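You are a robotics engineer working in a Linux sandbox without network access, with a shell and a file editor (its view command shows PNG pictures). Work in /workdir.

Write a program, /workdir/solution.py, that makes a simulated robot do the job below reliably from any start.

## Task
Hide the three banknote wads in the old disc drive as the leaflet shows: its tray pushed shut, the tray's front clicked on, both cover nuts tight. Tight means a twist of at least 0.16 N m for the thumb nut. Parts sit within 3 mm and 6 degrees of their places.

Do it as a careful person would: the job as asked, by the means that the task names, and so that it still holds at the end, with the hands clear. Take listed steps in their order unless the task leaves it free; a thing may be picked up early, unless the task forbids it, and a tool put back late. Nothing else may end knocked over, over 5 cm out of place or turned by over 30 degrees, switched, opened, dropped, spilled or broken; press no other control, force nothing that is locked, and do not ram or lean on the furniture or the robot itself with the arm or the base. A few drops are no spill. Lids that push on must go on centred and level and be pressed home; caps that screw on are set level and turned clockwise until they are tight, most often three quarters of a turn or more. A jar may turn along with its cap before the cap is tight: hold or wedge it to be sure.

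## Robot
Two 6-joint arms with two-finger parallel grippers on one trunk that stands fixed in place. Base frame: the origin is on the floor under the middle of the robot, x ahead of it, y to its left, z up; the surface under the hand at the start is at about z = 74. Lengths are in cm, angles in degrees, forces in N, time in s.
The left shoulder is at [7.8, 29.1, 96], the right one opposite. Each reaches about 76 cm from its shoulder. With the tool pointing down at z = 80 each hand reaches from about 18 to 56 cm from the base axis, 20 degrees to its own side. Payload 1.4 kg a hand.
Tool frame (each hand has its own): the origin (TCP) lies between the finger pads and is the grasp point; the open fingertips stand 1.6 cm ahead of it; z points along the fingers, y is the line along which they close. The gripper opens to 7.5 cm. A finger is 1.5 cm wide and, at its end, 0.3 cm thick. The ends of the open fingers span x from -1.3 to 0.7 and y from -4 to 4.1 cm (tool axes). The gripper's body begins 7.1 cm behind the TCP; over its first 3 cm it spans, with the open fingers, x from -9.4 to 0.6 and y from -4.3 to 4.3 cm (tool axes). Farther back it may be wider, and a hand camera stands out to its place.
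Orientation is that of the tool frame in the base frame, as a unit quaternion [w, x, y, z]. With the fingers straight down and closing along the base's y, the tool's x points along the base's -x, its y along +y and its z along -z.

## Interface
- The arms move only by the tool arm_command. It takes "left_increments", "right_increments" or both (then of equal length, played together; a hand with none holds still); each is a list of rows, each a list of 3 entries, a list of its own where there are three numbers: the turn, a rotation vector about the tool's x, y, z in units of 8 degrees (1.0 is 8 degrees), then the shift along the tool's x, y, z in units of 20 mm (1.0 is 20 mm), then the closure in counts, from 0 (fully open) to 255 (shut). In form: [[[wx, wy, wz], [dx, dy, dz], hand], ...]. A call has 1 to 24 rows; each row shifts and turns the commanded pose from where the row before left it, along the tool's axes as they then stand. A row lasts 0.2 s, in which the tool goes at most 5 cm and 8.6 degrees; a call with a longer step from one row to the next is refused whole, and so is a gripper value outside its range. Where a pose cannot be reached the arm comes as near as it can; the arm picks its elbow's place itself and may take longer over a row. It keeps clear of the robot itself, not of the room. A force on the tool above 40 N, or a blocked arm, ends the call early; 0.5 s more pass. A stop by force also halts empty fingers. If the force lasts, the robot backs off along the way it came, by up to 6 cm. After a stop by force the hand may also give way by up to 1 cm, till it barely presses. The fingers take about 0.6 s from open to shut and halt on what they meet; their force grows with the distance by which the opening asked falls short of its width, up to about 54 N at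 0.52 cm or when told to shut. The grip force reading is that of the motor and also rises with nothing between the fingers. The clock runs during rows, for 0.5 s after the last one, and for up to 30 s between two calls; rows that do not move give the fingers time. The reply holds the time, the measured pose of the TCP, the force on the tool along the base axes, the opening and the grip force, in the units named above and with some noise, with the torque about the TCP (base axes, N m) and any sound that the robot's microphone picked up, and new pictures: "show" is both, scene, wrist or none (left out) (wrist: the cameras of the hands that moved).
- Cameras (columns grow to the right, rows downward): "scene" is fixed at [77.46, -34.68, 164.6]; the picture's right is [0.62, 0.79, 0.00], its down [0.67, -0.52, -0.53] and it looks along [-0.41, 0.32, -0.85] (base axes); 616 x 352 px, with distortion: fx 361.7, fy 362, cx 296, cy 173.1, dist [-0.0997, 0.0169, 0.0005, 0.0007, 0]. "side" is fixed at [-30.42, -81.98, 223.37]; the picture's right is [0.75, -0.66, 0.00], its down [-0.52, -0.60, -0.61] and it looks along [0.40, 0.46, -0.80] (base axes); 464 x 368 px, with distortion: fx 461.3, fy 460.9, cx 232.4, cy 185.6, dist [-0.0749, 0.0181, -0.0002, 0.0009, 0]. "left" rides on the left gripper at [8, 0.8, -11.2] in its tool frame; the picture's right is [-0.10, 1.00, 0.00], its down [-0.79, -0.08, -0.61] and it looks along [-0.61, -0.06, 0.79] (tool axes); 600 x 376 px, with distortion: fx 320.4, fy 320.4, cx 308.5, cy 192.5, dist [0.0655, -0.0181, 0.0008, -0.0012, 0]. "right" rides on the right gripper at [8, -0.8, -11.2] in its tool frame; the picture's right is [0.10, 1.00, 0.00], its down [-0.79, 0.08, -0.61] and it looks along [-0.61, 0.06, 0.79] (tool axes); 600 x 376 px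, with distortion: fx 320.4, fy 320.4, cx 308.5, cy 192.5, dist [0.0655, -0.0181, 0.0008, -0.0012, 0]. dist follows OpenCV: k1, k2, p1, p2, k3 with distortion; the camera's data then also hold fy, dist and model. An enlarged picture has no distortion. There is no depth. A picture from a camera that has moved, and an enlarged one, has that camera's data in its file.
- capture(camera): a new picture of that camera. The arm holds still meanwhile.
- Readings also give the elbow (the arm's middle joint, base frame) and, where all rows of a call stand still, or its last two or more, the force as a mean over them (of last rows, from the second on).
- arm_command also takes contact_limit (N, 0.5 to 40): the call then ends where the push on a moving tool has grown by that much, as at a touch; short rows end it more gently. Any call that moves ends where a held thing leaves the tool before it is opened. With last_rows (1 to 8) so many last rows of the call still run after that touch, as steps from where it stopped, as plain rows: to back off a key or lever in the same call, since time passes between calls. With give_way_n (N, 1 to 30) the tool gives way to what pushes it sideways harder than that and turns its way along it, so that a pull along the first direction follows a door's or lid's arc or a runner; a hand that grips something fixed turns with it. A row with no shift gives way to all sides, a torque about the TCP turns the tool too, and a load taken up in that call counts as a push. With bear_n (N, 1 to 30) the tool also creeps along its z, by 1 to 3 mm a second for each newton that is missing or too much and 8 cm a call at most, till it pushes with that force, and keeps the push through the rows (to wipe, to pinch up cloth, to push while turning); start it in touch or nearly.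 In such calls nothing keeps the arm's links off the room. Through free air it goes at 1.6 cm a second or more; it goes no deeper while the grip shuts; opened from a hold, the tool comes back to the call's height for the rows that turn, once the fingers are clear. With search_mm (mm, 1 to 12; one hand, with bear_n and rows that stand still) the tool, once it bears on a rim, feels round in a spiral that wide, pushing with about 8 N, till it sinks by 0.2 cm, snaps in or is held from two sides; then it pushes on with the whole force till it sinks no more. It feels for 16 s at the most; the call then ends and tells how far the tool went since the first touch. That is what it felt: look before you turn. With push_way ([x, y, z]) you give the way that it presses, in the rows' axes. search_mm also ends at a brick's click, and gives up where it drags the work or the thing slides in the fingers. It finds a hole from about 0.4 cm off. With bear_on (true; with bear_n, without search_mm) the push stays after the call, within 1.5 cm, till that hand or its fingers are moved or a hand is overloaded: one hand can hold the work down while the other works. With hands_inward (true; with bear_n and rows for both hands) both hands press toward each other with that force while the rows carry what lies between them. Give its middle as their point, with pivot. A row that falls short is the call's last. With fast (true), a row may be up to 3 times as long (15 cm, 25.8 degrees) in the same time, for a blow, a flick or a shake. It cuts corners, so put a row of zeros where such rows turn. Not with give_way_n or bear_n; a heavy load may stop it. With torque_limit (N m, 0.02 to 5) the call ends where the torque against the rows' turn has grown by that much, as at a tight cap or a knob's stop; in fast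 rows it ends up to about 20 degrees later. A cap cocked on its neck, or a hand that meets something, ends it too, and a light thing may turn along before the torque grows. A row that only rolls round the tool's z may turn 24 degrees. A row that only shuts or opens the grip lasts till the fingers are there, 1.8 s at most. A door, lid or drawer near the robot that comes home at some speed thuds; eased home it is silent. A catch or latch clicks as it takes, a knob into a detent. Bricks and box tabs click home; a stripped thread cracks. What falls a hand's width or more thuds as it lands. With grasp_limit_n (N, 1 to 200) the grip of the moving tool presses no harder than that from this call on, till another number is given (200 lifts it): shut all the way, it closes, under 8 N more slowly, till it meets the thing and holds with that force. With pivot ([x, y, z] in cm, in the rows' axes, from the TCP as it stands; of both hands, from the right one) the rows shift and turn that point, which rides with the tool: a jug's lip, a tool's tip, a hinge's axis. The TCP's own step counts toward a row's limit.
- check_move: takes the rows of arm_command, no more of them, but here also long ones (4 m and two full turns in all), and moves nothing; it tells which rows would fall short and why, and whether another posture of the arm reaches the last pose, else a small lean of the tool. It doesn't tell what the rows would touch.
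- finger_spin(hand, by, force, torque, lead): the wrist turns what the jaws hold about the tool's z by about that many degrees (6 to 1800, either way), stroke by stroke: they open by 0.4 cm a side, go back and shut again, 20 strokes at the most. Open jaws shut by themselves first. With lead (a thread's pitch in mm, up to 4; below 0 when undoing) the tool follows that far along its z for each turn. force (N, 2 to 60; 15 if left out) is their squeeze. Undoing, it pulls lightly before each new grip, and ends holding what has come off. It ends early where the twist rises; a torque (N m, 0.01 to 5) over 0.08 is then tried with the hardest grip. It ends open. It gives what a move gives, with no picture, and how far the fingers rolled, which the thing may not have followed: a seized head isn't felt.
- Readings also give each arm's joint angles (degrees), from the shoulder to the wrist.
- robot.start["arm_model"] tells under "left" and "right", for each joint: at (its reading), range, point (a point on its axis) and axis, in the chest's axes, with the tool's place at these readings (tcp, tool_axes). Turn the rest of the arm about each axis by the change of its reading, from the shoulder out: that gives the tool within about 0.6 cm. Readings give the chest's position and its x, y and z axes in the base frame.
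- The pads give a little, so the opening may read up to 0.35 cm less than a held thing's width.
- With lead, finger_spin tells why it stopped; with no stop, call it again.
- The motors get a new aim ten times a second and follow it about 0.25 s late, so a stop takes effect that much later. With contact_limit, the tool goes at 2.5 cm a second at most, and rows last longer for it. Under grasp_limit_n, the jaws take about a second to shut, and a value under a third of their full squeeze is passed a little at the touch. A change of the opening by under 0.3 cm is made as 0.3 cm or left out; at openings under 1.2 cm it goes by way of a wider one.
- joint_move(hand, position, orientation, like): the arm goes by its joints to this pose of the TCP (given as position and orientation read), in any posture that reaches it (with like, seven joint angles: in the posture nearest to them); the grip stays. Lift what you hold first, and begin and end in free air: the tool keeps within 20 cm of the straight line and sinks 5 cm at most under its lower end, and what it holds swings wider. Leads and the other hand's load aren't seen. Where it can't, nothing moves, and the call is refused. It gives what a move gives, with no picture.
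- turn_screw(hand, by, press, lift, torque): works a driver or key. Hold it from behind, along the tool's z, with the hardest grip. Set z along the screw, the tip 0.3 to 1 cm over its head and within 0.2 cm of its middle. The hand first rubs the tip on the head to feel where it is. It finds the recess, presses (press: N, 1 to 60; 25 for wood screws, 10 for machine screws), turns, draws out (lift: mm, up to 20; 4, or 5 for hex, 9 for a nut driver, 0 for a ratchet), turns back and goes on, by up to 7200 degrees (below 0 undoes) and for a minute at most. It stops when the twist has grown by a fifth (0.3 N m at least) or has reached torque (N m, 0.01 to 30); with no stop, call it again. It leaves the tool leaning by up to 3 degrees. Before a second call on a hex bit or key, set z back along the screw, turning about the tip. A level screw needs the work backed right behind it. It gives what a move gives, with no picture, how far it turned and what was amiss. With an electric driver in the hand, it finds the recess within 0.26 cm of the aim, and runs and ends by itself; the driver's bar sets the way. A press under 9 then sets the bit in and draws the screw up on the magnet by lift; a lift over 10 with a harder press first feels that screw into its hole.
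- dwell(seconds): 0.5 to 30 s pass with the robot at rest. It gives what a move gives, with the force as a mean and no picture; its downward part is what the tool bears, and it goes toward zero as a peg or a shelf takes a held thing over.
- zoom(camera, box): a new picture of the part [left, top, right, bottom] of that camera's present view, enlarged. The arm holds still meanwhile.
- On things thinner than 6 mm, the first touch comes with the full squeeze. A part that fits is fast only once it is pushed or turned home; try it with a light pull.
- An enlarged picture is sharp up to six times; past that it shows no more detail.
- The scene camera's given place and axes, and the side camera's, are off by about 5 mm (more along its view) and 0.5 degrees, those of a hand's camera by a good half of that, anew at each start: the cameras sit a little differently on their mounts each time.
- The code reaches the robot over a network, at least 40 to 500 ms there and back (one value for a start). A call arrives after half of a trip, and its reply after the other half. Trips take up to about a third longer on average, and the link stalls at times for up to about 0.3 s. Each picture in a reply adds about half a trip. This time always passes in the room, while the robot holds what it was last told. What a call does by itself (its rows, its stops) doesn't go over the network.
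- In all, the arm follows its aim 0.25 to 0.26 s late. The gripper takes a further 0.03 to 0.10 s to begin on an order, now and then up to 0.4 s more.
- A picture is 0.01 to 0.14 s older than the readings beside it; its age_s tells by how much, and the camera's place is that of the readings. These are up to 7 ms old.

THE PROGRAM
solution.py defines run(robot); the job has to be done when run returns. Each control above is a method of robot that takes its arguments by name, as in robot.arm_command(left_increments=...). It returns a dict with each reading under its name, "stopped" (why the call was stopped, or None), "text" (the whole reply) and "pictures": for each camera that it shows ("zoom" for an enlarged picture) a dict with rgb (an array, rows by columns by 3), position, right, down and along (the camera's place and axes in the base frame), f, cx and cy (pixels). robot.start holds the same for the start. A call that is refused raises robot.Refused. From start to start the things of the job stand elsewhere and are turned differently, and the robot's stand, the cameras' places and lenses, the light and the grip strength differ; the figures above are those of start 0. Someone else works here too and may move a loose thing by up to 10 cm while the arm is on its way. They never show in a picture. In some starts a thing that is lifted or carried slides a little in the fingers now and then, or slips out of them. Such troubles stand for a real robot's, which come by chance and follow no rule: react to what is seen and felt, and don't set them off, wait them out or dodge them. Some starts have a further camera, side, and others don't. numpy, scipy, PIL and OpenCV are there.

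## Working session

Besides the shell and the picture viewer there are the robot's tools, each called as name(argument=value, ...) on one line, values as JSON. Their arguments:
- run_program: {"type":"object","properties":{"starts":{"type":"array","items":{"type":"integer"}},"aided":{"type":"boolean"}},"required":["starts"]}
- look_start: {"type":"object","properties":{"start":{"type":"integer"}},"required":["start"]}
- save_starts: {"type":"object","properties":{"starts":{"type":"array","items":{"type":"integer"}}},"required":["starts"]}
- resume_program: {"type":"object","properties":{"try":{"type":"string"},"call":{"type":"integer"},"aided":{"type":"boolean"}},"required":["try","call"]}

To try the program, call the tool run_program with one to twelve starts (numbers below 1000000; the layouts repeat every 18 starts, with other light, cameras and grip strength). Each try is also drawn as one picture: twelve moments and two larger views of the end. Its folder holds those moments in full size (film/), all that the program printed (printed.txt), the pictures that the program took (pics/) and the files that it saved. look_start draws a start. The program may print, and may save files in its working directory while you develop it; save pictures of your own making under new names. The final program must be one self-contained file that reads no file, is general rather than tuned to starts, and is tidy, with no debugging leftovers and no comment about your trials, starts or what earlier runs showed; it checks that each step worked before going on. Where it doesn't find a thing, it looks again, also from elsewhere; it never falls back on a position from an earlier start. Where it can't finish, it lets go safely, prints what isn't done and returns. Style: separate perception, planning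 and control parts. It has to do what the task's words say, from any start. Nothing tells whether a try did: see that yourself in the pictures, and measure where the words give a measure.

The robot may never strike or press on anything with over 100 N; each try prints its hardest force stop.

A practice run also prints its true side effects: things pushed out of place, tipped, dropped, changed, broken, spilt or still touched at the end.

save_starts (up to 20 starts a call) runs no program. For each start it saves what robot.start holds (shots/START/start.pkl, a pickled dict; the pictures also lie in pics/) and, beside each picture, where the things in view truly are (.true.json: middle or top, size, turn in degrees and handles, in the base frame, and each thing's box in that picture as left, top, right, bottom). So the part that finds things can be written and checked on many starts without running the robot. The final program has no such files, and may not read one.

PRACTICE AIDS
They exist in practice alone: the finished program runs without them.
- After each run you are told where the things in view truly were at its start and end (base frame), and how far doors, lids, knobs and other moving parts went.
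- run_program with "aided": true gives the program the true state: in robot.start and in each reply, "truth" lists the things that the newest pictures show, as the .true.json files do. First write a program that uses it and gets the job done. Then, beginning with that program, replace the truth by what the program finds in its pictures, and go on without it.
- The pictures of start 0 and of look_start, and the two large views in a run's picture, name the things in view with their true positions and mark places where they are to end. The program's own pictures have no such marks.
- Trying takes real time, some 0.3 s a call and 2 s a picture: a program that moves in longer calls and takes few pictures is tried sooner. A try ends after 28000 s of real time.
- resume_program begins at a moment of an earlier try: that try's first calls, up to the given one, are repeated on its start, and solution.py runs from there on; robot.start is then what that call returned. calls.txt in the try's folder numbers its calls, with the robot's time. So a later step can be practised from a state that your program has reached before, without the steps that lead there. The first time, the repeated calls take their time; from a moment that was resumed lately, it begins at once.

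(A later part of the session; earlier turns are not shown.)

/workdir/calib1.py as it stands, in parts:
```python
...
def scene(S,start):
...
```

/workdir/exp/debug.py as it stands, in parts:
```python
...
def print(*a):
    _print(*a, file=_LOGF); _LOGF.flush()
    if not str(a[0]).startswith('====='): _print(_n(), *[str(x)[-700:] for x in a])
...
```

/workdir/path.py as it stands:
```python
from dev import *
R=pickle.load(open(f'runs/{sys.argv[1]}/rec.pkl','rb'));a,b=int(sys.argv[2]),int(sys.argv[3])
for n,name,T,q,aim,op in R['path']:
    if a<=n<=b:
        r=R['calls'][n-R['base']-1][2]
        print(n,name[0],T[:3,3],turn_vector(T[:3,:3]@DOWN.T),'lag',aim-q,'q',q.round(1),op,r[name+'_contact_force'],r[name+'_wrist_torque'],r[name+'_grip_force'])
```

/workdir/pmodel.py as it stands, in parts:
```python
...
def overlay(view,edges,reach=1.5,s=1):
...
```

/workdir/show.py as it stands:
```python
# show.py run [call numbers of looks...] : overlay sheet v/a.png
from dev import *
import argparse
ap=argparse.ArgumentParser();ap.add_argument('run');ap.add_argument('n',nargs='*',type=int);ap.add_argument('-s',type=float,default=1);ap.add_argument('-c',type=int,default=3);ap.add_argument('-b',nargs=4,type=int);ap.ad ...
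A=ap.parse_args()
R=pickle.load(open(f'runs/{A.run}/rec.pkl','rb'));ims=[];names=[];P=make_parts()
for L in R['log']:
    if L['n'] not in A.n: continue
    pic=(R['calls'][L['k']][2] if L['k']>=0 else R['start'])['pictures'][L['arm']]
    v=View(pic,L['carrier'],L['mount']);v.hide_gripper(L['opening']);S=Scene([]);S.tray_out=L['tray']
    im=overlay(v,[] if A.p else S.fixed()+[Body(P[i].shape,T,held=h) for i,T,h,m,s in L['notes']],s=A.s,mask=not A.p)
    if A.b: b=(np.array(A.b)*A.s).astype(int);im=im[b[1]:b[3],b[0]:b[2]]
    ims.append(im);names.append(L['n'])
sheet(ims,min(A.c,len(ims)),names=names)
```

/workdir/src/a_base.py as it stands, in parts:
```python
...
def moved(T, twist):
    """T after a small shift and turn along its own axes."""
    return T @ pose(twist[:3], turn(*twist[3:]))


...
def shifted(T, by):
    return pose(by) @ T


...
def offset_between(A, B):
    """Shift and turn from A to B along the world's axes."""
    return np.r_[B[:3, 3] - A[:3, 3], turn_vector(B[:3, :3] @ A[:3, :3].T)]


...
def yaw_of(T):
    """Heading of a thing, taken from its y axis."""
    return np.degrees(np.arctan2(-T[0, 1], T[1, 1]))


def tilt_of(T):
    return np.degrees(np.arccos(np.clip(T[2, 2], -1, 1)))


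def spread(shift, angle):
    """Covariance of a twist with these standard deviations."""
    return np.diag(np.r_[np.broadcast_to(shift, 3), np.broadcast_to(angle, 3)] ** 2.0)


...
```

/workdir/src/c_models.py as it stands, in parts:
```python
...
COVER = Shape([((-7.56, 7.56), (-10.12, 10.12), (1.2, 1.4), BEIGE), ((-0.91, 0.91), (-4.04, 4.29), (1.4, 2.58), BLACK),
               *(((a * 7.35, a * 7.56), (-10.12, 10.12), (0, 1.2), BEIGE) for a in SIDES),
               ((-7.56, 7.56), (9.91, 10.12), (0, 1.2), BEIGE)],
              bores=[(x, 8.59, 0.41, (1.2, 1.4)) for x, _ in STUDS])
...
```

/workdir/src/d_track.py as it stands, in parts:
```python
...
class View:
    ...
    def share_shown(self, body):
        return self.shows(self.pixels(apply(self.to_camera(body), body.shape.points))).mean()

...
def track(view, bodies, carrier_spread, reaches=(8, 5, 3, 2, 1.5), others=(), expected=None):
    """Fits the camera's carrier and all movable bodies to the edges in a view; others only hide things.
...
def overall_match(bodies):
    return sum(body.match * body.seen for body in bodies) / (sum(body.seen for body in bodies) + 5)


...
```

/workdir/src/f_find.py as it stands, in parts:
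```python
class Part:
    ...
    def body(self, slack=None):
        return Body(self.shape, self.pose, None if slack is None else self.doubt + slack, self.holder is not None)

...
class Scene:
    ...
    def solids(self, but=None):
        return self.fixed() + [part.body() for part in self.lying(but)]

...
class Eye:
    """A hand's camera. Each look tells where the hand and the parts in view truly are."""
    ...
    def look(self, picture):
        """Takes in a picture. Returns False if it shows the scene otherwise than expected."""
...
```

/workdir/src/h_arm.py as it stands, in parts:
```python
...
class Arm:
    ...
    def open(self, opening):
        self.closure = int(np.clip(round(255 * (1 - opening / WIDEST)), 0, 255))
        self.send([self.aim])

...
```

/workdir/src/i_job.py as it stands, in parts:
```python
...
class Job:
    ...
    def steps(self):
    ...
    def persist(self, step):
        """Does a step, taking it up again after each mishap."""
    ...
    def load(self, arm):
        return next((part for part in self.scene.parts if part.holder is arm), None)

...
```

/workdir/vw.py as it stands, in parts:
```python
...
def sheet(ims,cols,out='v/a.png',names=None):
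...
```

```bash
cd /workdir && awk '$1>=640 && $1<=760 || /^Start|=====/' runs/040_start97/log.txt | grep -v round_up | cut -c1-175 | tail -n +9 | head -75
```

```text
===== 6 tray front clicked on call 249 cpu 89
===== 7 cover on call 357 cpu 102
===== 8 first nut tight call 435 cpu 105
===== 9 second nut tight call 629 cpu 113
 641          look right 0.57 [-0.    0.01 -0.    0.05  0.    0.01] wad:0.00/1 card:0.07/21 front:0.57/107 cover:0.83/48 nut*:0.79/28[-13.49 -19.82 2.69 y-0.3 t0.5]
 641        pick  -> True (12) 
 641      fetch  -> [5.20 8.70 4.40 y-30.0 t0.0] (12) 
 641      line_up thumb nut [5.20 8.70 4.40 y-30.0 t0.0] [[0.   0.   2.2 ] [0.   0.   1.25]]
 644        look right 0.66 [ 0.   -0.08 -0.02 -0.34 -0.14  0.09] cover:0.83/39 nut:0.78/33 nut*:0.82/27[5.01 8.64 7.66 y-30.0 t0.2]
 647        settle [4.97 8.33 8.69 y59.8 t150.9] 0.15 1.16 3 -> None (3) [-0.    0.09  0.01  0.02  0.04 -0.06]
 648        look right 0.66 [-0.06  0.07  0.01 -0.07  0.    0.09] cover:0.77/47 nut:0.73/33 nut*:0.83/27[5.13 8.63 6.61 y-30.0 t0.2]
 649        settle [4.98 8.35 7.74 y59.8 t151.1] 0.15 1.16 3 -> None (1) [ 0.04  0.09 -0.31 -0.17  0.21 -0.06]
 650        look right 0.73 [-0.03  0.03 -0.01 -0.01  0.01  0.02] cover:0.76/33 nut:0.75/28 nut*:0.81/27[5.05 8.60 5.79 y-30.0 t0.1]
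 655        settle [4.99 8.36 7.73 y59.8 t151.2] 0.06 1.16 -> None (5) [-0.01  0.05 -0.02 -0.08  0.13  0.02]
 656        look right 0.77 [ 0.01 -0.04 -0.05 -0.07  0.02 -0.01] cover:0.80/32 nut:0.74/28 nut*:0.75/27[5.06 8.68 5.61 y-29.9 t0.1]
 657        settle [4.99 8.36 7.73 y59.8 t151.2] 0.06 1.16 -> None (1) [-0.01  0.04  0.01 -0.05  0.08  0.02]
 658        look right 0.76 [ 0.    0.03  0.02  0.05 -0.01 -0.  ] cover:0.79/33 nut:0.77/23 nut*:0.83/27[5.20 8.69 5.66 y-30.0 t0.1]
 658      try_thread thumb nut [5.20 8.70 4.40 y-30.0 t0.0]
 673        lower [4.99 8.37 6.98 y59.8 t151.3] 0 0.06 -> 0.33 (15) [-0.02  0.11 -0.33  0.38 -0.34 -0.01]
 684        is_tied  -> False (3) 
 684      try_thread  -> False (26) 
 684      fetch thumb nut
 684      fetch  -> [5.20 8.70 4.40 y-30.0 t0.0] (0) 
 684      line_up thumb nut [5.17 8.73 4.40 y-30.0 t0.0] [[0.   0.   1.25]]
 685        look right 0.73 [-0.02 -0.09 -0.05 -0.19  0.07 -0.  ] cover:0.74/29 nut*:0.87/26[5.31 8.73 6.09 y-77.4 t5.2]
Starting over: the thumb nut has slid in the fingers
 685  regroup 
===== 9 second nut tight call 686 cpu 116
 686  screw_on thumb nut
 686    start_thread thumb nut
 686      fetch thumb nut
 686        place_aside thumb nut -> [-13.00 7.00 0.00 y30.0 t0.0] (0) 
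 686        set_down thumb nut [-13.00 7.00 0.00 y30.0 t0.0]
 689          look right 0.76 [-0.   -0.15 -0.14 -0.48 -0.07 -0.06] cover:0.89/18 nut:0.56/50 nut*:0.88/26[-13.11 6.54 1.63 y29.9 t0.5]
 691          settle [-12.96 6.89 2.93 y119.8 t156.8] 0.15 1.16 3 -> None (2) [ 0.06 -0.04 -0.01 -0.04  0.2  -0.  ]
 699          lower [-12.96 6.89 1.98 y119.8 t156.8] 0 0.50 -> 0.42 (8) [-0.05 -0.12 -0.42 -0.34  0.12 -0.02]
 699          release thumb nut
 703          look right 0.86 [ 0.01  0.01 -0.02 -0.05 -0.06 -0.02] cover:0.85/17 nut:0.79/49 nut:0.89/34[-12.92 7.24 0.19 y30.1 t0.8]
 703        transfer thumb nut -> (<left p5 h30 w2.3> [5.20 8.70 4.40 y-120.0 t0.0] True) (0) 
 703        pick thumb nut <left p5 h30 w2.3>
 709          look left 0.71 [-0.01  0.05 -0.05  0.12  0.06 -0.03] cover:0.88/54 nut:0.85/30[-13.07 7.36 0.06 y30.1 t0.7]
 711          look left 0.78 [-0.1   0.02 -0.07  0.12  0.17 -0.22] cover:0.85/37 nut:0.91/36[-13.11 7.39 0.05 y30.1 t0.5]
 712          settle [-13.17 7.29 3.78 y60.1 t174.5] 0.15 -> None (0) [ 0.04 -0.13  0.14 -0.36 -0.45 -0.1 ]
 714          look left 0.77 [ 0.07  0.04  0.    0.03 -0.08  0.06] cover:0.85/15 nut:0.89/38[-13.15 7.35 0.03 y30.1 t0.4]
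 715          settle [-13.20 7.25 1.96 y60.1 t174.6] 0.09 2.00 -> None (1) [-0.06 -0.01 -0.01  0.15  0.05 -0.03]
 716          shut 60 -> None (1) (2.26, 51.5)
 718          look left 0.68 [-0.01 -0.03 -0.01 -0.04  0.01 -0.01] cover:0.78/37 nut:0.18/6 nut*:0.92/26[-12.95 7.23 2.79 y30.2 t0.2]
 718        pick  -> True (15) 
 718      fetch  -> [5.20 8.70 4.40 y-120.0 t0.0] (32) 
 718      line_up thumb nut [5.20 8.70 4.40 y-120.0 t0.0] [[0.   0.   1.25]]
 719        look left 0.71 [-0.01  0.01 -0.02  0.03  0.02  0.02] cover:0.83/37 nut:0.21/6 nut*:0.92/26[-12.97 7.17 2.78 y30.2 t0.4]
 722        settle [5.20 8.85 7.52 y-90.0 t174.5] 0.15 1.16 3 -> None (3) [-0.01  0.08 -0.17  0.6   0.08 -0.15]
 723        look left FAILED 0.06 [0. 0. 0. 0. 0. 0.] nut*:0.90/26[5.13 8.62 5.81 y-120.0 t0.3]
Starting over: the drive is not seen where it should be
 723  regroup 
 724    get_bearings 
 725      find_board 
 726      find_board  -> [47.33 -1.43 74.80 y-4.1 t0.0] (1) 
 727      look left 0.68 [-0.06 -0.4   0.05 -0.06 -0.14 -0.46] front:0.29/3 cover:0.81/43 nut*:0.77/26[-20.18 31.32 35.95 y-23.2 t28.0]
 728      look right 0.70 [-0.26  0.37  0.1   0.25 -0.34 -0.05] front:0.57/12 cover:0.83/29
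===== 9 second nut tight call 728 cpu 158
 728  screw_on thumb nut
 728    start_thread thumb nut
 728      fetch thumb nut
 728        place_aside thumb nut -> [-1.00 21.00 0.00 y-60.0 t0.0] (0) 
 728        set_down thumb nut [-1.00 21.00 0.00 y-60.0 t0.0]
 730          look left 0.56 [ 0.39  0.42  0.08 -0.12 -0.15  0.29] cover:0.74/22 nut:0.56/34 nut*:0.92/26[-0.85 21.45 1.96 y-60.0 t0.2]
 731          settle [-1.07 21.04 2.67 y-30.0 t174.3] 0.15 1.16 3 -> None (1) [ 0.14  0.05 -0.24 -0.15 -0.53  0.03]
 739          lower [-1.07 21.04 1.72 y-30.0 t174.3] 0 0.50 -> 0.23 (8) [-0.09  0.15 -0.23  0.27  0.11  0.06]
 739          release thumb nut
 743          look left 0.70 [ 0.01  0.05  0.03 -0.02 -0.07  0.02] cover:0.75/32 nut:0.65/40 nut:0.86/34[-0.86 20.89 -0.00 y-60.1 t0.3]
 743        transfer thumb nut -> (<left p20 h-30 w2.3> [5.20 8.70 4.40 y30.0 t0.0] True) (0) 
 743        pick thumb nut <left p20 h-30 w2.3>
 746          look left 0.75 [ 0.02 -0.09  0.09 -0.09 -0.12 -0.05] cover:0.90/53 nut:0.69/21 nut:0.81/32[-0.86 20.92 -0.04 y-60.1 t0.3]
 748          look left 0.74 [-0.    0.04  0.02  0.03  0.02  0.03] cover:0.91/23 nut:0.55/7 nut:0.80/34[-0.86 20.94 -0.03 y-60.1 t0.4]
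```

```bash
cd /workdir && tail -12 runs/040_start94/log.txt | cut -c1-175; export OMP_NUM_THREADS=1; python3 path.py 040_start94 405 412 | cut -c1-150; python3 show.py 040_start94 128 205 -s 2 -c 1
```

```text
 395        settle [-0.67 -0.81 4.34 y29.4 t142.5] 0.15 9.47 3 -> None (2) [-0.01 -0.02  0.16  0.44 -0.67 -0.08]
 396        look right 0.63 [ 0.   -0.01 -0.03 -0.02  0.01 -0.03] card*:0.56/144[-0.20 -0.54 2.23 y0.1 t0.9] cover:0.80/17
 411      lower [-0.68 -0.81 3.29 y29.4 t142.5] 9.47 -> 0.71 (15) [-0.24  0.02 -0.71  0.22 -0.23  0.14]
 412    insert  -> False (315) 
 412    place_aside circuit card -> None (0) 
 412    set_down circuit card None
Stopped: there is no place to lay the circuit card down. Not done: circuit card onto its posts; tray pushed shut; slim wad into the tray; tray front clicked on; cover on; firs
 412  clear_hands 
 412    place_aside circuit card -> None (0) 
 412    set_down circuit card None
The hands are not clear: there is no place to lay the circuit card down
end 412 cpu 97
405 r [-0.5  -0.88  4.16] [  9.24 -36.2   28.34] lag [ 0.21 -0.9   0.6   0.22  0.26  0.12] q [39.9 62.1 58.5 22.4 95.   1.7] 2.68 [0.5, -0.4, -2.4] [0
406 r [-0.63 -0.71  4.1 ] [  9.26 -36.22  28.46] lag [ 0.18 -1.01  0.69  0.08  0.11  0.04] q [40.1 62.2 58.6 22.3 95.1  1.8] 2.68 [-1.4, -1.3, 0.0] [-
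407 r [-0.52 -0.84  4.07] [  9.31 -36.21  28.39] lag [ 0.06  0.99  0.76 -0.67  0.25 -0.1 ] q [39.9 62.2 58.6 22.3 95.   1.8] 2.68 [-0.6, -0.2, 0.3] [0
408 r [-0.57 -0.66  4.03] [  9.49 -36.42  28.43] lag [ 0.39  1.23  1.07  0.52 -0.35  0.18] q [40.2 62.2 58.8 21.7 95.   1.8] 2.68 [0.3, -0.4, 3.2] [0.
409 r [-0.54 -0.78  3.97] [  9.27 -36.35  28.42] lag [ 0.09  1.21  1.35  0.29  0.4  -0.2 ] q [40.  62.3 58.8 21.8 95.1  1.8] 2.68 [-2.7, -1.6, 3.9] [0
410 r [-0.61 -0.65  4.  ] [  9.51 -36.43  28.4 ] lag [ 0.12  1.42  1.13  0.55 -0.05 -0.04] q [40.1 62.2 59.  21.6 95.   1.9] 2.68 [0.8, 0.3, 4.6] [0.0
411 r [-0.43 -0.84  4.  ] [  9.17 -36.46  28.33] lag [-0.1   1.18  1.63  0.16  0.83 -0.39] q [39.9 62.3 58.7 21.8 95.2  1.7] 2.68 [-1.6, 0.2, 3.8] [-0
412 r [-0.55 -0.7   4.5 ] [  9.18 -36.16  28.44] lag [-0.07 -1.18 -0.03 -0.16  0.07 -0.14] q [40.  62.1 57.8 23.3 95.1  1.8] 2.68 [5.4, 4.3, -2.1] [-0
```

View /workdir/v/a.png

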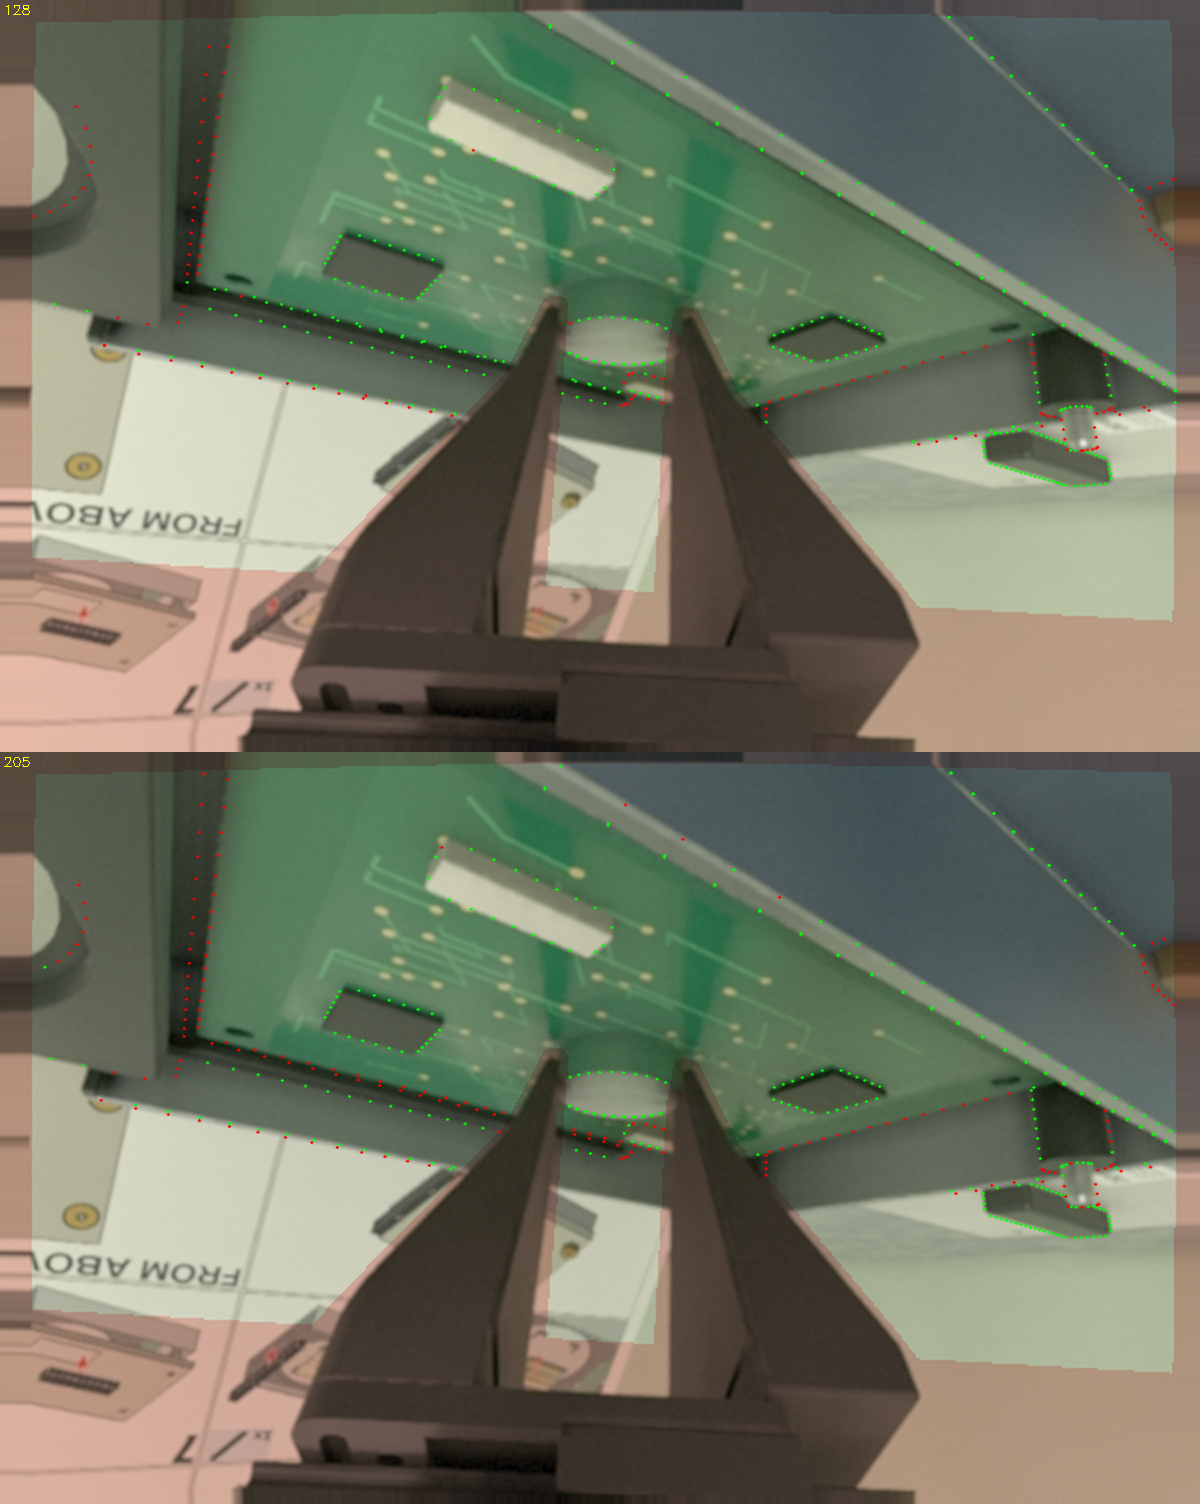

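```bash
cd /workdir && export OMP_NUM_THREADS=1; python3 show.py 040_start94 99 105 -s 2 -c 1; grep -n "look" runs/040_start94/log.txt | head -30 | cut -c1-190
```

```text
3:   1  look left 0.73 [-0.63  0.58 -0.06 -0.12 -0.33 -4.3 ] 
4:   1  look right 0.71 [-0.36  0.33 -0.41 -0.98 -1.67 -6.04] 
8:   3      look left 0.72 [0.03 0.03 0.01 0.09 0.02 0.01] 
11:   5      look right 0.70 [ 0.32  0.6   0.15  0.31 -0.16 -0.21] 
22:   7      look left 0.91 [-0.16  0.1  -0.19  0.03  0.14 -0.26] wad:0.91/34 cover:0.94/130
25:   9      look right 0.85 [-0.    0.12 -0.05  0.25  0.21  0.16] wad:0.87/25
33:  12        look left 0.85 [-0.18 -0.03 -0.   -0.02  0.32  0.35] wad:0.89/105[-13.34 23.14 -0.02 y172.5 t0.0] wad:0.88/74 cover:0.90/73
36:  14        look left 0.78 [ 0.07 -0.12  0.01 -0.1  -0.09 -0.04] wad:0.86/102[-13.33 23.20 -0.03 y172.5 t0.1] wad:0.64/71 cover:0.92/60
40:  18        look left 0.77 [-0.01  0.03  0.01  0.04  0.03  0.03] wad:0.83/92[-13.33 23.20 -0.04 y172.5 t0.0] wad:0.59/62 cover:0.93/56
45:  22        look left 0.79 [ 0.   -0.02 -0.02 -0.06  0.02 -0.05] wad*:0.73/50[-13.07 23.26 2.54 y172.6 t0.6] wad:0.77/30 cover:0.90/64
50:  25        look left 0.74 [ 0.16  0.02 -0.22  0.7  -0.14 -0.03] wad*:0.84/69[0.07 -4.12 3.17 y0.1 t1.2] card:0.82/28 wad:0.77/8 front:0.64/44 nut:0.79/24 nut:0.77/17
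52:  29        look left 0.70 [-0.05 -0.12 -0.02 -0.06 -0.08 -0.03] wad*:0.80/69[-0.05 -4.35 2.19 y-0.0 t0.3] card:0.73/23 wad:0.43/4 front:0.40/37 nut:0.78/23 nut:0.79/15
54:  32        look left 0.62 [ 0.08  0.05 -0.02  0.11 -0.13  0.04] wad*:0.75/69[-0.23 -4.53 1.17 y-0.3 t0.7] card:0.32/10 wad:0.18/2 front:0.66/20 nut:0.67/24 nut:0.74/11
56:  35        look left 0.73 [-0.05 -0.07  0.04 -0.05  0.04 -0.07] wad*:0.73/69[-0.01 -4.39 1.21 y-0.0 t0.3] card:0.47/10 wad:0.11/1 front:0.69/19 nut:0.75/23 nut:0.74/11
61:  46      look left 0.74 [-0.04 -0.03  0.03  0.03  0.06  0.01] wad:0.86/99[0.08 -4.48 0.23 y0.1 t0.1] card:0.82/33 wad:0.80/14 front:0.58/35 nut:0.80/24 nut:0.79/18
67:  49        look left 0.82 [-0.05 -0.16 -0.02 -0.27 -0.   -0.1 ] wad:0.14/1 wad:0.94/107[-12.73 30.54 -0.01 y0.0 t0.1] cover:0.94/85
70:  51        look left 0.81 [-0.01  0.05  0.04 -0.04 -0.03  0.13] wad:0.92/107[-12.71 30.53 -0.01 y0.1 t0.0] cover:0.89/54
74:  54        look left 0.85 [-0.02  0.01  0.   -0.07  0.01  0.04] wad:0.91/108[-12.69 30.50 -0.02 y0.1 t0.0] cover:0.85/32
79:  59        look left 0.74 [ 0.01 -0.02 -0.01 -0.01 -0.02 -0.02] wad*:0.79/75[-12.56 30.53 2.46 y0.2 t0.0] cover:0.92/39
84:  61        look left 0.77 [ 0.15  0.09  0.02  0.17 -0.11 -0.06] wad:0.94/96 wad*:0.88/75[-0.14 2.62 3.42 y-0.4 t0.5] cover:0.74/22
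86:  63        look left 0.76 [-0.1  -0.06 -0.04  0.07  0.02 -0.18] wad:0.95/93 wad*:0.86/75[0.04 2.49 2.57 y-0.3 t0.3] cover:0.78/20
88:  65        look left 0.73 [ 0.01  0.01  0.02 -0.04 -0.08  0.05] wad:0.93/89 wad*:0.79/75[-0.00 2.63 1.34 y0.2 t0.2] cover:0.81/19
93:  84      look left 0.79 [-0.   -0.02 -0.04  0.   -0.02  0.01] wad:0.95/94 wad:0.93/103[0.12 2.58 0.20 y0.2 t0.1] cover:0.80/20
99:  87        look right 0.73 [ 0.24 -0.16  0.09  0.54  0.33 -0.34] wad:0.26/1 card:0.79/166[4.01 -33.50 0.68 y-0.1 t0.3]
102:  89        look right 0.74 [ 0.01  0.01  0.02  0.16 -0.17  0.06] card:0.82/188[4.02 -33.51 0.68 y-0.2 t0.3]
106:  92        look right 0.71 [-0.01 -0.01 -0.02  0.01 -0.05 -0.02] card:0.76/186[4.02 -33.52 0.68 y-0.1 t0.2]
111:  97        look right 0.66 [ 0.   -0.01 -0.01  0.04  0.02 -0.02] card*:0.76/168[3.69 -33.53 2.68 y-0.1 t0.8]
116:  99        look right 0.61 [ 0.07 -0.41 -0.39 -0.8   0.58 -0.04] wad:0.62/6 wad:0.75/28 card*:0.79/168[0.13 -0.37 5.36 y0.1 t0.5] cover:0.78/27
118: 105        look right 0.48 [ 0.   -0.02 -0.1  -0.09  0.17  0.06] wad:0.22/4 wad:0.61/9 card*:0.54/168[-0.02 -0.41 4.00 y0.0 t0.4] cover:0.85/26
120: 109        look right 0.60 [-0.02 -0.01 -0.   -0.08  0.    0.06] card*:0.61/168[-0.01 -0.40 2.55 y-0.0 t0.6] cover:0.81/26
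```

View /workdir/v/a.png

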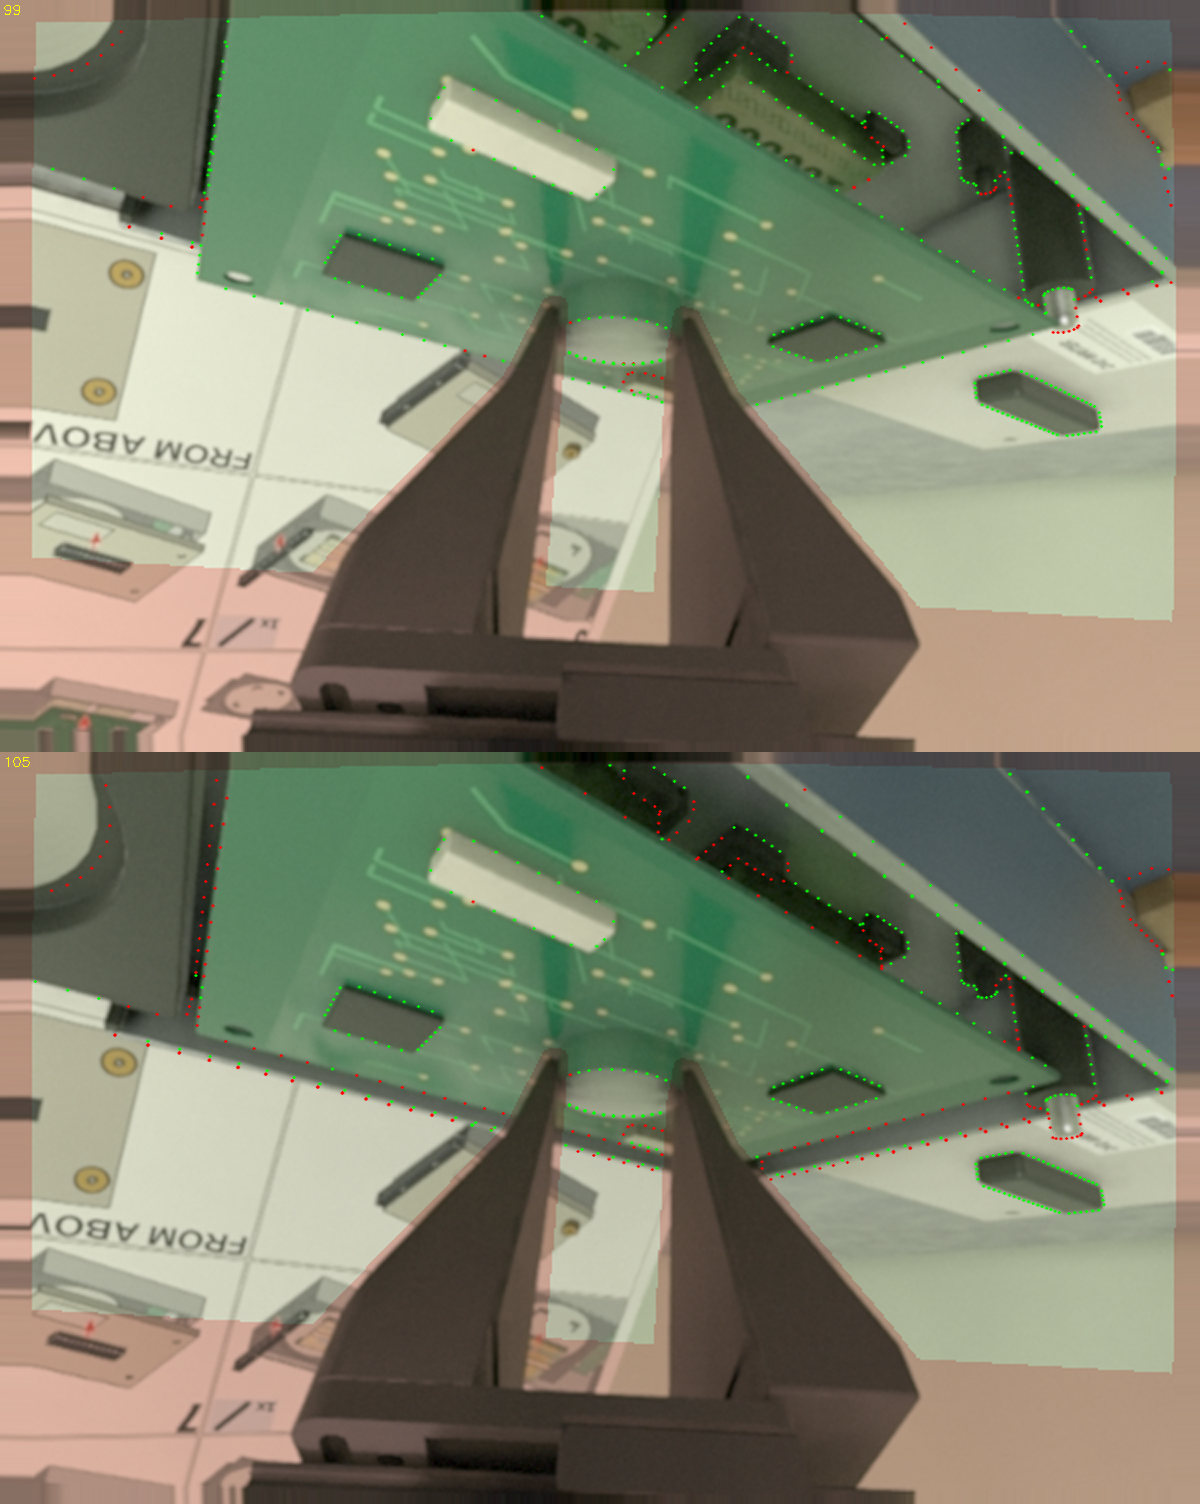

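```bash
cd /workdir && cat fake.py | head -60; cat t_refind.py | head -30; cat ck.py
```

```text
# fake.py start : runs solution.py on an ideal kinematic robot with start pictures only, to catch exceptions early
# t_refind.py run part_index n... : rerun find on the looks n of a run
from dev import *
R=pickle.load(open(f'runs/{sys.argv[1]}/rec.pkl','rb'));S=Scene(make_parts());part=S.parts[int(sys.argv[2])]
for L in R['log']:
    if L['n'] not in map(int,sys.argv[3:]): continue
    pic=(R['calls'][L['k']][2] if L['k']>=0 else R['start'])['pictures'][L['arm']]
    v=View(pic,L['carrier'],L['mount']);v.hide_gripper(L['opening']);S.tray_out=L['tray']
    for i,T,h,m,s in L['notes']:
        if S.parts[i] is not part and not h: S.parts[i].pose=T
    t=time.time();b=search(v,part,S,np.array((-3.5,-3.)),(20,42),5.5)
    print(L['n'],L['arm'],None if b is None else (b.pose[:3,3],round(yaw_of(b.pose)),round(tilt_of(b.pose)),round(b.match,2),round(b.evidence,1)),round(time.time()-t))
from dev import *
def load(run,step):
    R=pickle.load(open(f'runs/{run}/rec.pkl','rb'));S=R['check'][step]
    class Rb: pass
    r=Rb();r.start=S['start'];scene=Scene(make_parts());scene.tray_out=S['tray']
    arms=[Arm(r,n,S['world']) for n in ('left','right')]
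    for a,s in zip(arms,S['arms']): a.filter.state,a.filter.doubt,a.filter.last=s['f'];vars(a).update(s['v'])
    for p,s in zip(scene.parts,S['parts']): vars(p).update(s)
    scene.stands=[Body(p.stand().shape,T) for p,T in zip(scene.parts[2:4],S['stands'])]
    return R,scene,arms,Planner(arms,scene)
f=lambda T:f'[{T[0,3]:.2f} {T[1,3]:.2f} {T[2,3]:.2f} y{yaw_of(T):.1f} t{tilt_of(T):.1f}]'
```

```bash
cd /workdir && cat > replay.py <<'EOF'
# replay.py: feeds a run's recorded replies to the current src; snapshots(run, calls) gives deep copies of the job just before the looks at these calls
from dev import *
import copy, dev
class Done(Exception): pass
class Replay:
    Refused=KeyError
    def __init__(s,R): s.start=R['start'];s.calls=R['calls'];s.n=0
    def __getattr__(s,name):
        if name.startswith('__'): raise AttributeError(name)
        def call(**kw):
            if s.n>=len(s.calls): raise Done
            nm,k,r=s.calls[s.n]
            if nm!=name and name=='capture': return s.start
            assert nm==name and k.get('show')==kw.get('show'),('diverged',s.n,nm,name)
            s.n+=1;return r
        return call
    def __deepcopy__(s,memo): return None
def snapshots(run,ns):
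    R=pickle.load(open(f'runs/{run}/rec.pkl','rb'));rb=Replay(R);out={};look=Eye.look
    def hook(self,picture):
        if rb.n in ns: out[rb.n]=(copy.deepcopy(self),picture)
        if rb.n>=max(ns): raise Done
        return look(self,picture)
    Eye.look=hook
    try:
        job=Job(rb)
        for name,step in job.steps(): job.persist(step)
    except Done: pass
    finally: Eye.look=look
    return out
f=lambda T:f'[{T[0,3]:.2f} {T[1,3]:.2f} {T[2,3]:.2f} y{yaw_of(T):.1f} t{tilt_of(T):.1f}]'
if __name__=='__main__':
    pickle.dump(snapshots(sys.argv[1],list(map(int,sys.argv[2:]))),open(f'v/snap_{sys.argv[1]}.pkl','wb'))
EOF
export OMP_NUM_THREADS=1; time python3 replay.py 040_start94 99 105 109 128 205 && cat > v/t1.py <<'EOF'
from replay import *
S=pickle.load(open('v/snap_040_start94.pkl','rb'))
for n in (99,105,128):
    eye0,pic=S[n]
    for dy in (0,.2,.4,.6,.8):
        eye=copy.deepcopy(eye0);arm=eye.arm;arm.filter.base=shifted(arm.filter.base,(0,dy,0));before=arm.tool
        eye.look(pic);card=eye.scene.parts[2]
        print(n,dy,'sigma',np.sqrt(np.diag(arm.filter.expected[1])),'m%.2f'%eye.match,offset_between(eye0.arm.tool,eye.view.carrier),f(eye.view.carrier@card.pose))
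EOF
PYTHONPATH=. python3 v/t1.py
```

```text
real	1m26.149s
user	1m22.708s
sys	0m0.361s
Traceback (most recent call last):
  File "/workdir/v/t1.py", line 1, in <module>
    from replay import *
  File "/workdir/replay.py", line 2, in <module>
    from dev import *
  File "/workdir/dev.py", line 2, in <module>
    for _f in sorted(glob.glob('/workdir/src/*.py')): exec(compile(open(_f).read(),_f,'exec'))
                                                      ~~~~^^^^^^^^^^^^^^^^^^^^^^^^^^^^^^^^^^^^
  File "/workdir/src/a_base.py", line 9, in <module>
    import cv2
ModuleNotFoundError: No module named 'cv2'
```

```bash
cd /workdir && export OMP_NUM_THREADS=1; echo $PYTHONPATH; cat > r.sh <<'EOF'
#!/bin/bash
# r.sh script args : run a scratch script with /workdir on the path
cd /workdir; export OMP_NUM_THREADS=1; PYTHONPATH=/workdir:$PYTHONPATH exec python3 "$@"
EOF
chmod +x r.sh; ./r.sh v/t1.py
```

```text
99 0 sigma [0.33 0.28 0.24 0.39 0.53 0.36] m0.61 [ 0.07 -0.41 -0.39 -0.8   0.58 -0.04] [0.13 -0.37 5.36 y0.1 t0.5]
99 0.2 sigma [0.33 0.28 0.24 0.39 0.53 0.36] m0.61 [ 0.07 -0.38 -0.39 -0.92  0.6  -0.15] [0.13 -0.35 5.36 y0.0 t0.6]
99 0.4 sigma [0.33 0.28 0.24 0.39 0.53 0.36] m0.60 [ 0.08 -0.34 -0.41 -1.01  0.59 -0.2 ] [0.14 -0.30 5.34 y-0.1 t0.6]
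99 0.6 sigma [0.33 0.28 0.24 0.39 0.53 0.36] m0.58 [ 0.13 -0.22 -0.48 -1.09  0.59 -0.05] [0.20 -0.19 5.27 y0.1 t0.7]
99 0.8 sigma [0.33 0.28 0.24 0.39 0.53 0.36] m0.54 [ 0.14 -0.19 -0.5  -1.27  0.63 -0.2 ] [0.20 -0.16 5.25 y-0.1 t0.9]
105 0 sigma [0.11 0.07 0.08 0.19 0.23 0.17] m0.48 [ 0.   -0.02 -0.1  -0.09  0.17  0.06] [-0.02 -0.41 4.00 y0.0 t0.4]
105 0.2 sigma [0.11 0.07 0.08 0.19 0.23 0.17] m0.50 [ 0.03  0.14 -0.13 -0.15  0.12  0.07] [0.01 -0.25 3.96 y0.0 t0.4]
105 0.4 sigma [0.11 0.07 0.08 0.19 0.23 0.17] m0.47 [ 0.04  0.21 -0.15 -0.23  0.1  -0.04] [0.02 -0.19 3.94 y-0.1 t0.5]
105 0.6 sigma [0.11 0.07 0.08 0.19 0.23 0.17] m0.40 [ 0.05  0.34 -0.17 -0.37  0.08 -0.15] [0.03 -0.06 3.93 y-0.2 t0.6]
105 0.8 sigma [0.11 0.07 0.08 0.19 0.23 0.17] m0.33 [ 0.   0.8  0.  -0.   0.   0. ] [-0.02 0.41 4.10 y-0.1 t0.3]
128 0 sigma [0.07 0.05 0.04 0.13 0.14 0.13] m0.60 [ 0.05 -0.03 -0.    0.01  0.   -0.11] [0.03 -0.57 2.46 y0.0 t0.3]
128 0.2 sigma [0.07 0.05 0.04 0.13 0.14 0.13] m0.57 [ 0.06  0.16 -0.01 -0.02 -0.01 -0.12] [0.04 -0.38 2.46 y-0.0 t0.3]
128 0.4 sigma [0.07 0.05 0.04 0.13 0.14 0.13] m0.55 [ 0.06  0.29 -0.02 -0.09  0.03 -0.18] [0.04 -0.26 2.45 y-0.1 t0.2]
128 0.6 sigma [0.07 0.05 0.04 0.13 0.14 0.13] m0.50 [ 0.06  0.57 -0.01  0.02 -0.   -0.09] [0.03 0.03 2.46 y0.0 t0.3]
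128 0.8 sigma [0.07 0.05 0.04 0.13 0.14 0.13] m0.47 [ 0.05  0.78  0.    0.05 -0.02 -0.07] [0.03 0.25 2.47 y0.0 t0.3]
```

```bash
cd /workdir && cat > v/t1.py <<'EOF'
from replay import *
S=pickle.load(open('v/snap_040_start94.pkl','rb'))
rng=np.random.default_rng(0);ims=[]
for n in (99,128):
    eye0,pic=S[n];eye=copy.deepcopy(eye0);eye.look(pic);v=eye.view;T0=v.carrier;res=[]
    print(n,'prior',f(eye0.arm.tool),'fit',f(T0))
    for k in range(60):
        bodies=eye.scene.solids()+[eye.scene.parts[2].body()];bodies=[b for b in bodies if v.share_shown(b)>0 and b.shape is not COVER]
        v.carrier=moved(T0,rng.normal(size=6)*[.4,.4,.4,1.2,1.2,1.2])
        track(v,bodies,spread(1,3),(14,10,8,5,3,2,1.5));res.append((overall_match([b for b in bodies if not b.held]),v.carrier,bodies))
    res.sort(key=lambda r:-r[0])
    for m,T,b in res[:6]: print('  %.2f'%m,offset_between(eye0.arm.tool,T),f(T@eye.scene.parts[2].pose),[round(x.match,2) for x in b])
    v.carrier=res[0][1];ims.append(overlay(v,res[0][2],s=2))
sheet(ims,1)
EOF
./r.sh v/t1.py
```

```text
99 prior [-0.40 -0.21 7.74 y30.2 t144.3] fit [-0.33 -0.61 7.35 y30.1 t145.2]
  0.62 [ 0.07 -0.4  -0.38 -0.91  0.73 -0.05] [0.13 -0.36 5.37 y0.1 t0.6] [np.float64(0.1), np.float64(0.63), np.float64(0.7), np.float64(0.53), np.float64(0.77), np.float64(0.76), np.float64(0.79)]
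  0.61 [ 0.07 -0.4  -0.38 -0.91  0.73 -0.05] [0.13 -0.36 5.37 y0.1 t0.6] [np.float64(0.1), np.float64(0.63), np.float64(0.69), np.float64(0.0), np.float64(0.53), np.float64(0.77), np.float64(0.75), np.float64(0.79)]
  0.61 [ 0.07 -0.4  -0.38 -0.92  0.73 -0.06] [0.13 -0.36 5.37 y0.1 t0.6] [np.float64(0.1), np.float64(0.63), np.float64(0.69), np.float64(0.0), np.float64(0.53), np.float64(0.77), np.float64(0.75), np.float64(0.79)]
  0.61 [ 0.07 -0.4  -0.38 -0.92  0.73 -0.05] [0.13 -0.36 5.37 y0.1 t0.6] [np.float64(0.1), np.float64(0.63), np.float64(0.69), np.float64(0.0), np.float64(0.53), np.float64(0.77), np.float64(0.75), np.float64(0.79)]
  0.61 [ 0.07 -0.4  -0.38 -0.91  0.74 -0.05] [0.13 -0.36 5.37 y0.1 t0.6] [np.float64(0.1), np.float64(0.63), np.float64(0.7), np.float64(0.0), np.float64(0.53), np.float64(0.77), np.float64(0.75), np.float64(0.79)]
  0.61 [ 0.07 -0.4  -0.38 -0.9   0.75 -0.04] [0.13 -0.36 5.37 y0.1 t0.6] [np.float64(0.1), np.float64(0.63), np.float64(0.7), np.float64(0.0), np.float64(0.53), np.float64(0.77), np.float64(0.76), np.float64(0.79)]
128 prior [-0.50 -0.81 4.44 y30.1 t144.7] fit [-0.45 -0.84 4.44 y30.0 t144.7]
  0.68 [ 0.07 -0.23 -0.03  0.16  0.06  0.04] [0.05 -0.76 2.44 y0.2 t0.4] [np.float64(0.01), np.float64(0.7), np.float64(0.67), np.float64(0.0), np.float64(0.0), np.float64(0.85), np.float64(0.74)]
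  0.68 [ 0.07 -0.23 -0.03  0.17  0.06  0.05] [0.05 -0.76 2.44 y0.2 t0.4] [np.float64(0.01), np.float64(0.7), np.float64(0.67), np.float64(0.0), np.float64(0.0), np.float64(0.85), np.float64(0.74)]
  0.65 [ 0.07 -0.23 -0.02  0.2   0.06  0.04] [0.04 -0.76 2.44 y0.2 t0.4] [np.float64(0.0), np.float64(0.71), np.float64(0.67), np.float64(0.07), np.float64(0.0), np.float64(0.0), np.float64(0.82), np.float64(0.73)]
  0.65 [ 0.07 -0.23 -0.03  0.17  0.06  0.05] [0.05 -0.76 2.44 y0.2 t0.4] [np.float64(0.01), np.float64(0.7), np.float64(0.67), np.float64(0.06), np.float64(0.0), np.float64(0.0), np.float64(0.85), np.float64(0.74)]
  0.65 [ 0.07 -0.23 -0.03  0.17  0.06  0.05] [0.05 -0.76 2.44 y0.2 t0.4] [np.float64(0.01), np.float64(0.7), np.float64(0.67), np.float64(0.06), np.float64(0.0), np.float64(0.0), np.float64(0.85), np.float64(0.74)]
  0.65 [ 0.07 -0.23 -0.03  0.17  0.06  0.05] [0.05 -0.76 2.44 y0.2 t0.4] [np.float64(0.01), np.float64(0.7), np.float64(0.67), np.float64(0.06), np.float64(0.0), np.float64(0.0), np.float64(0.85), np.float64(0.74)]
```

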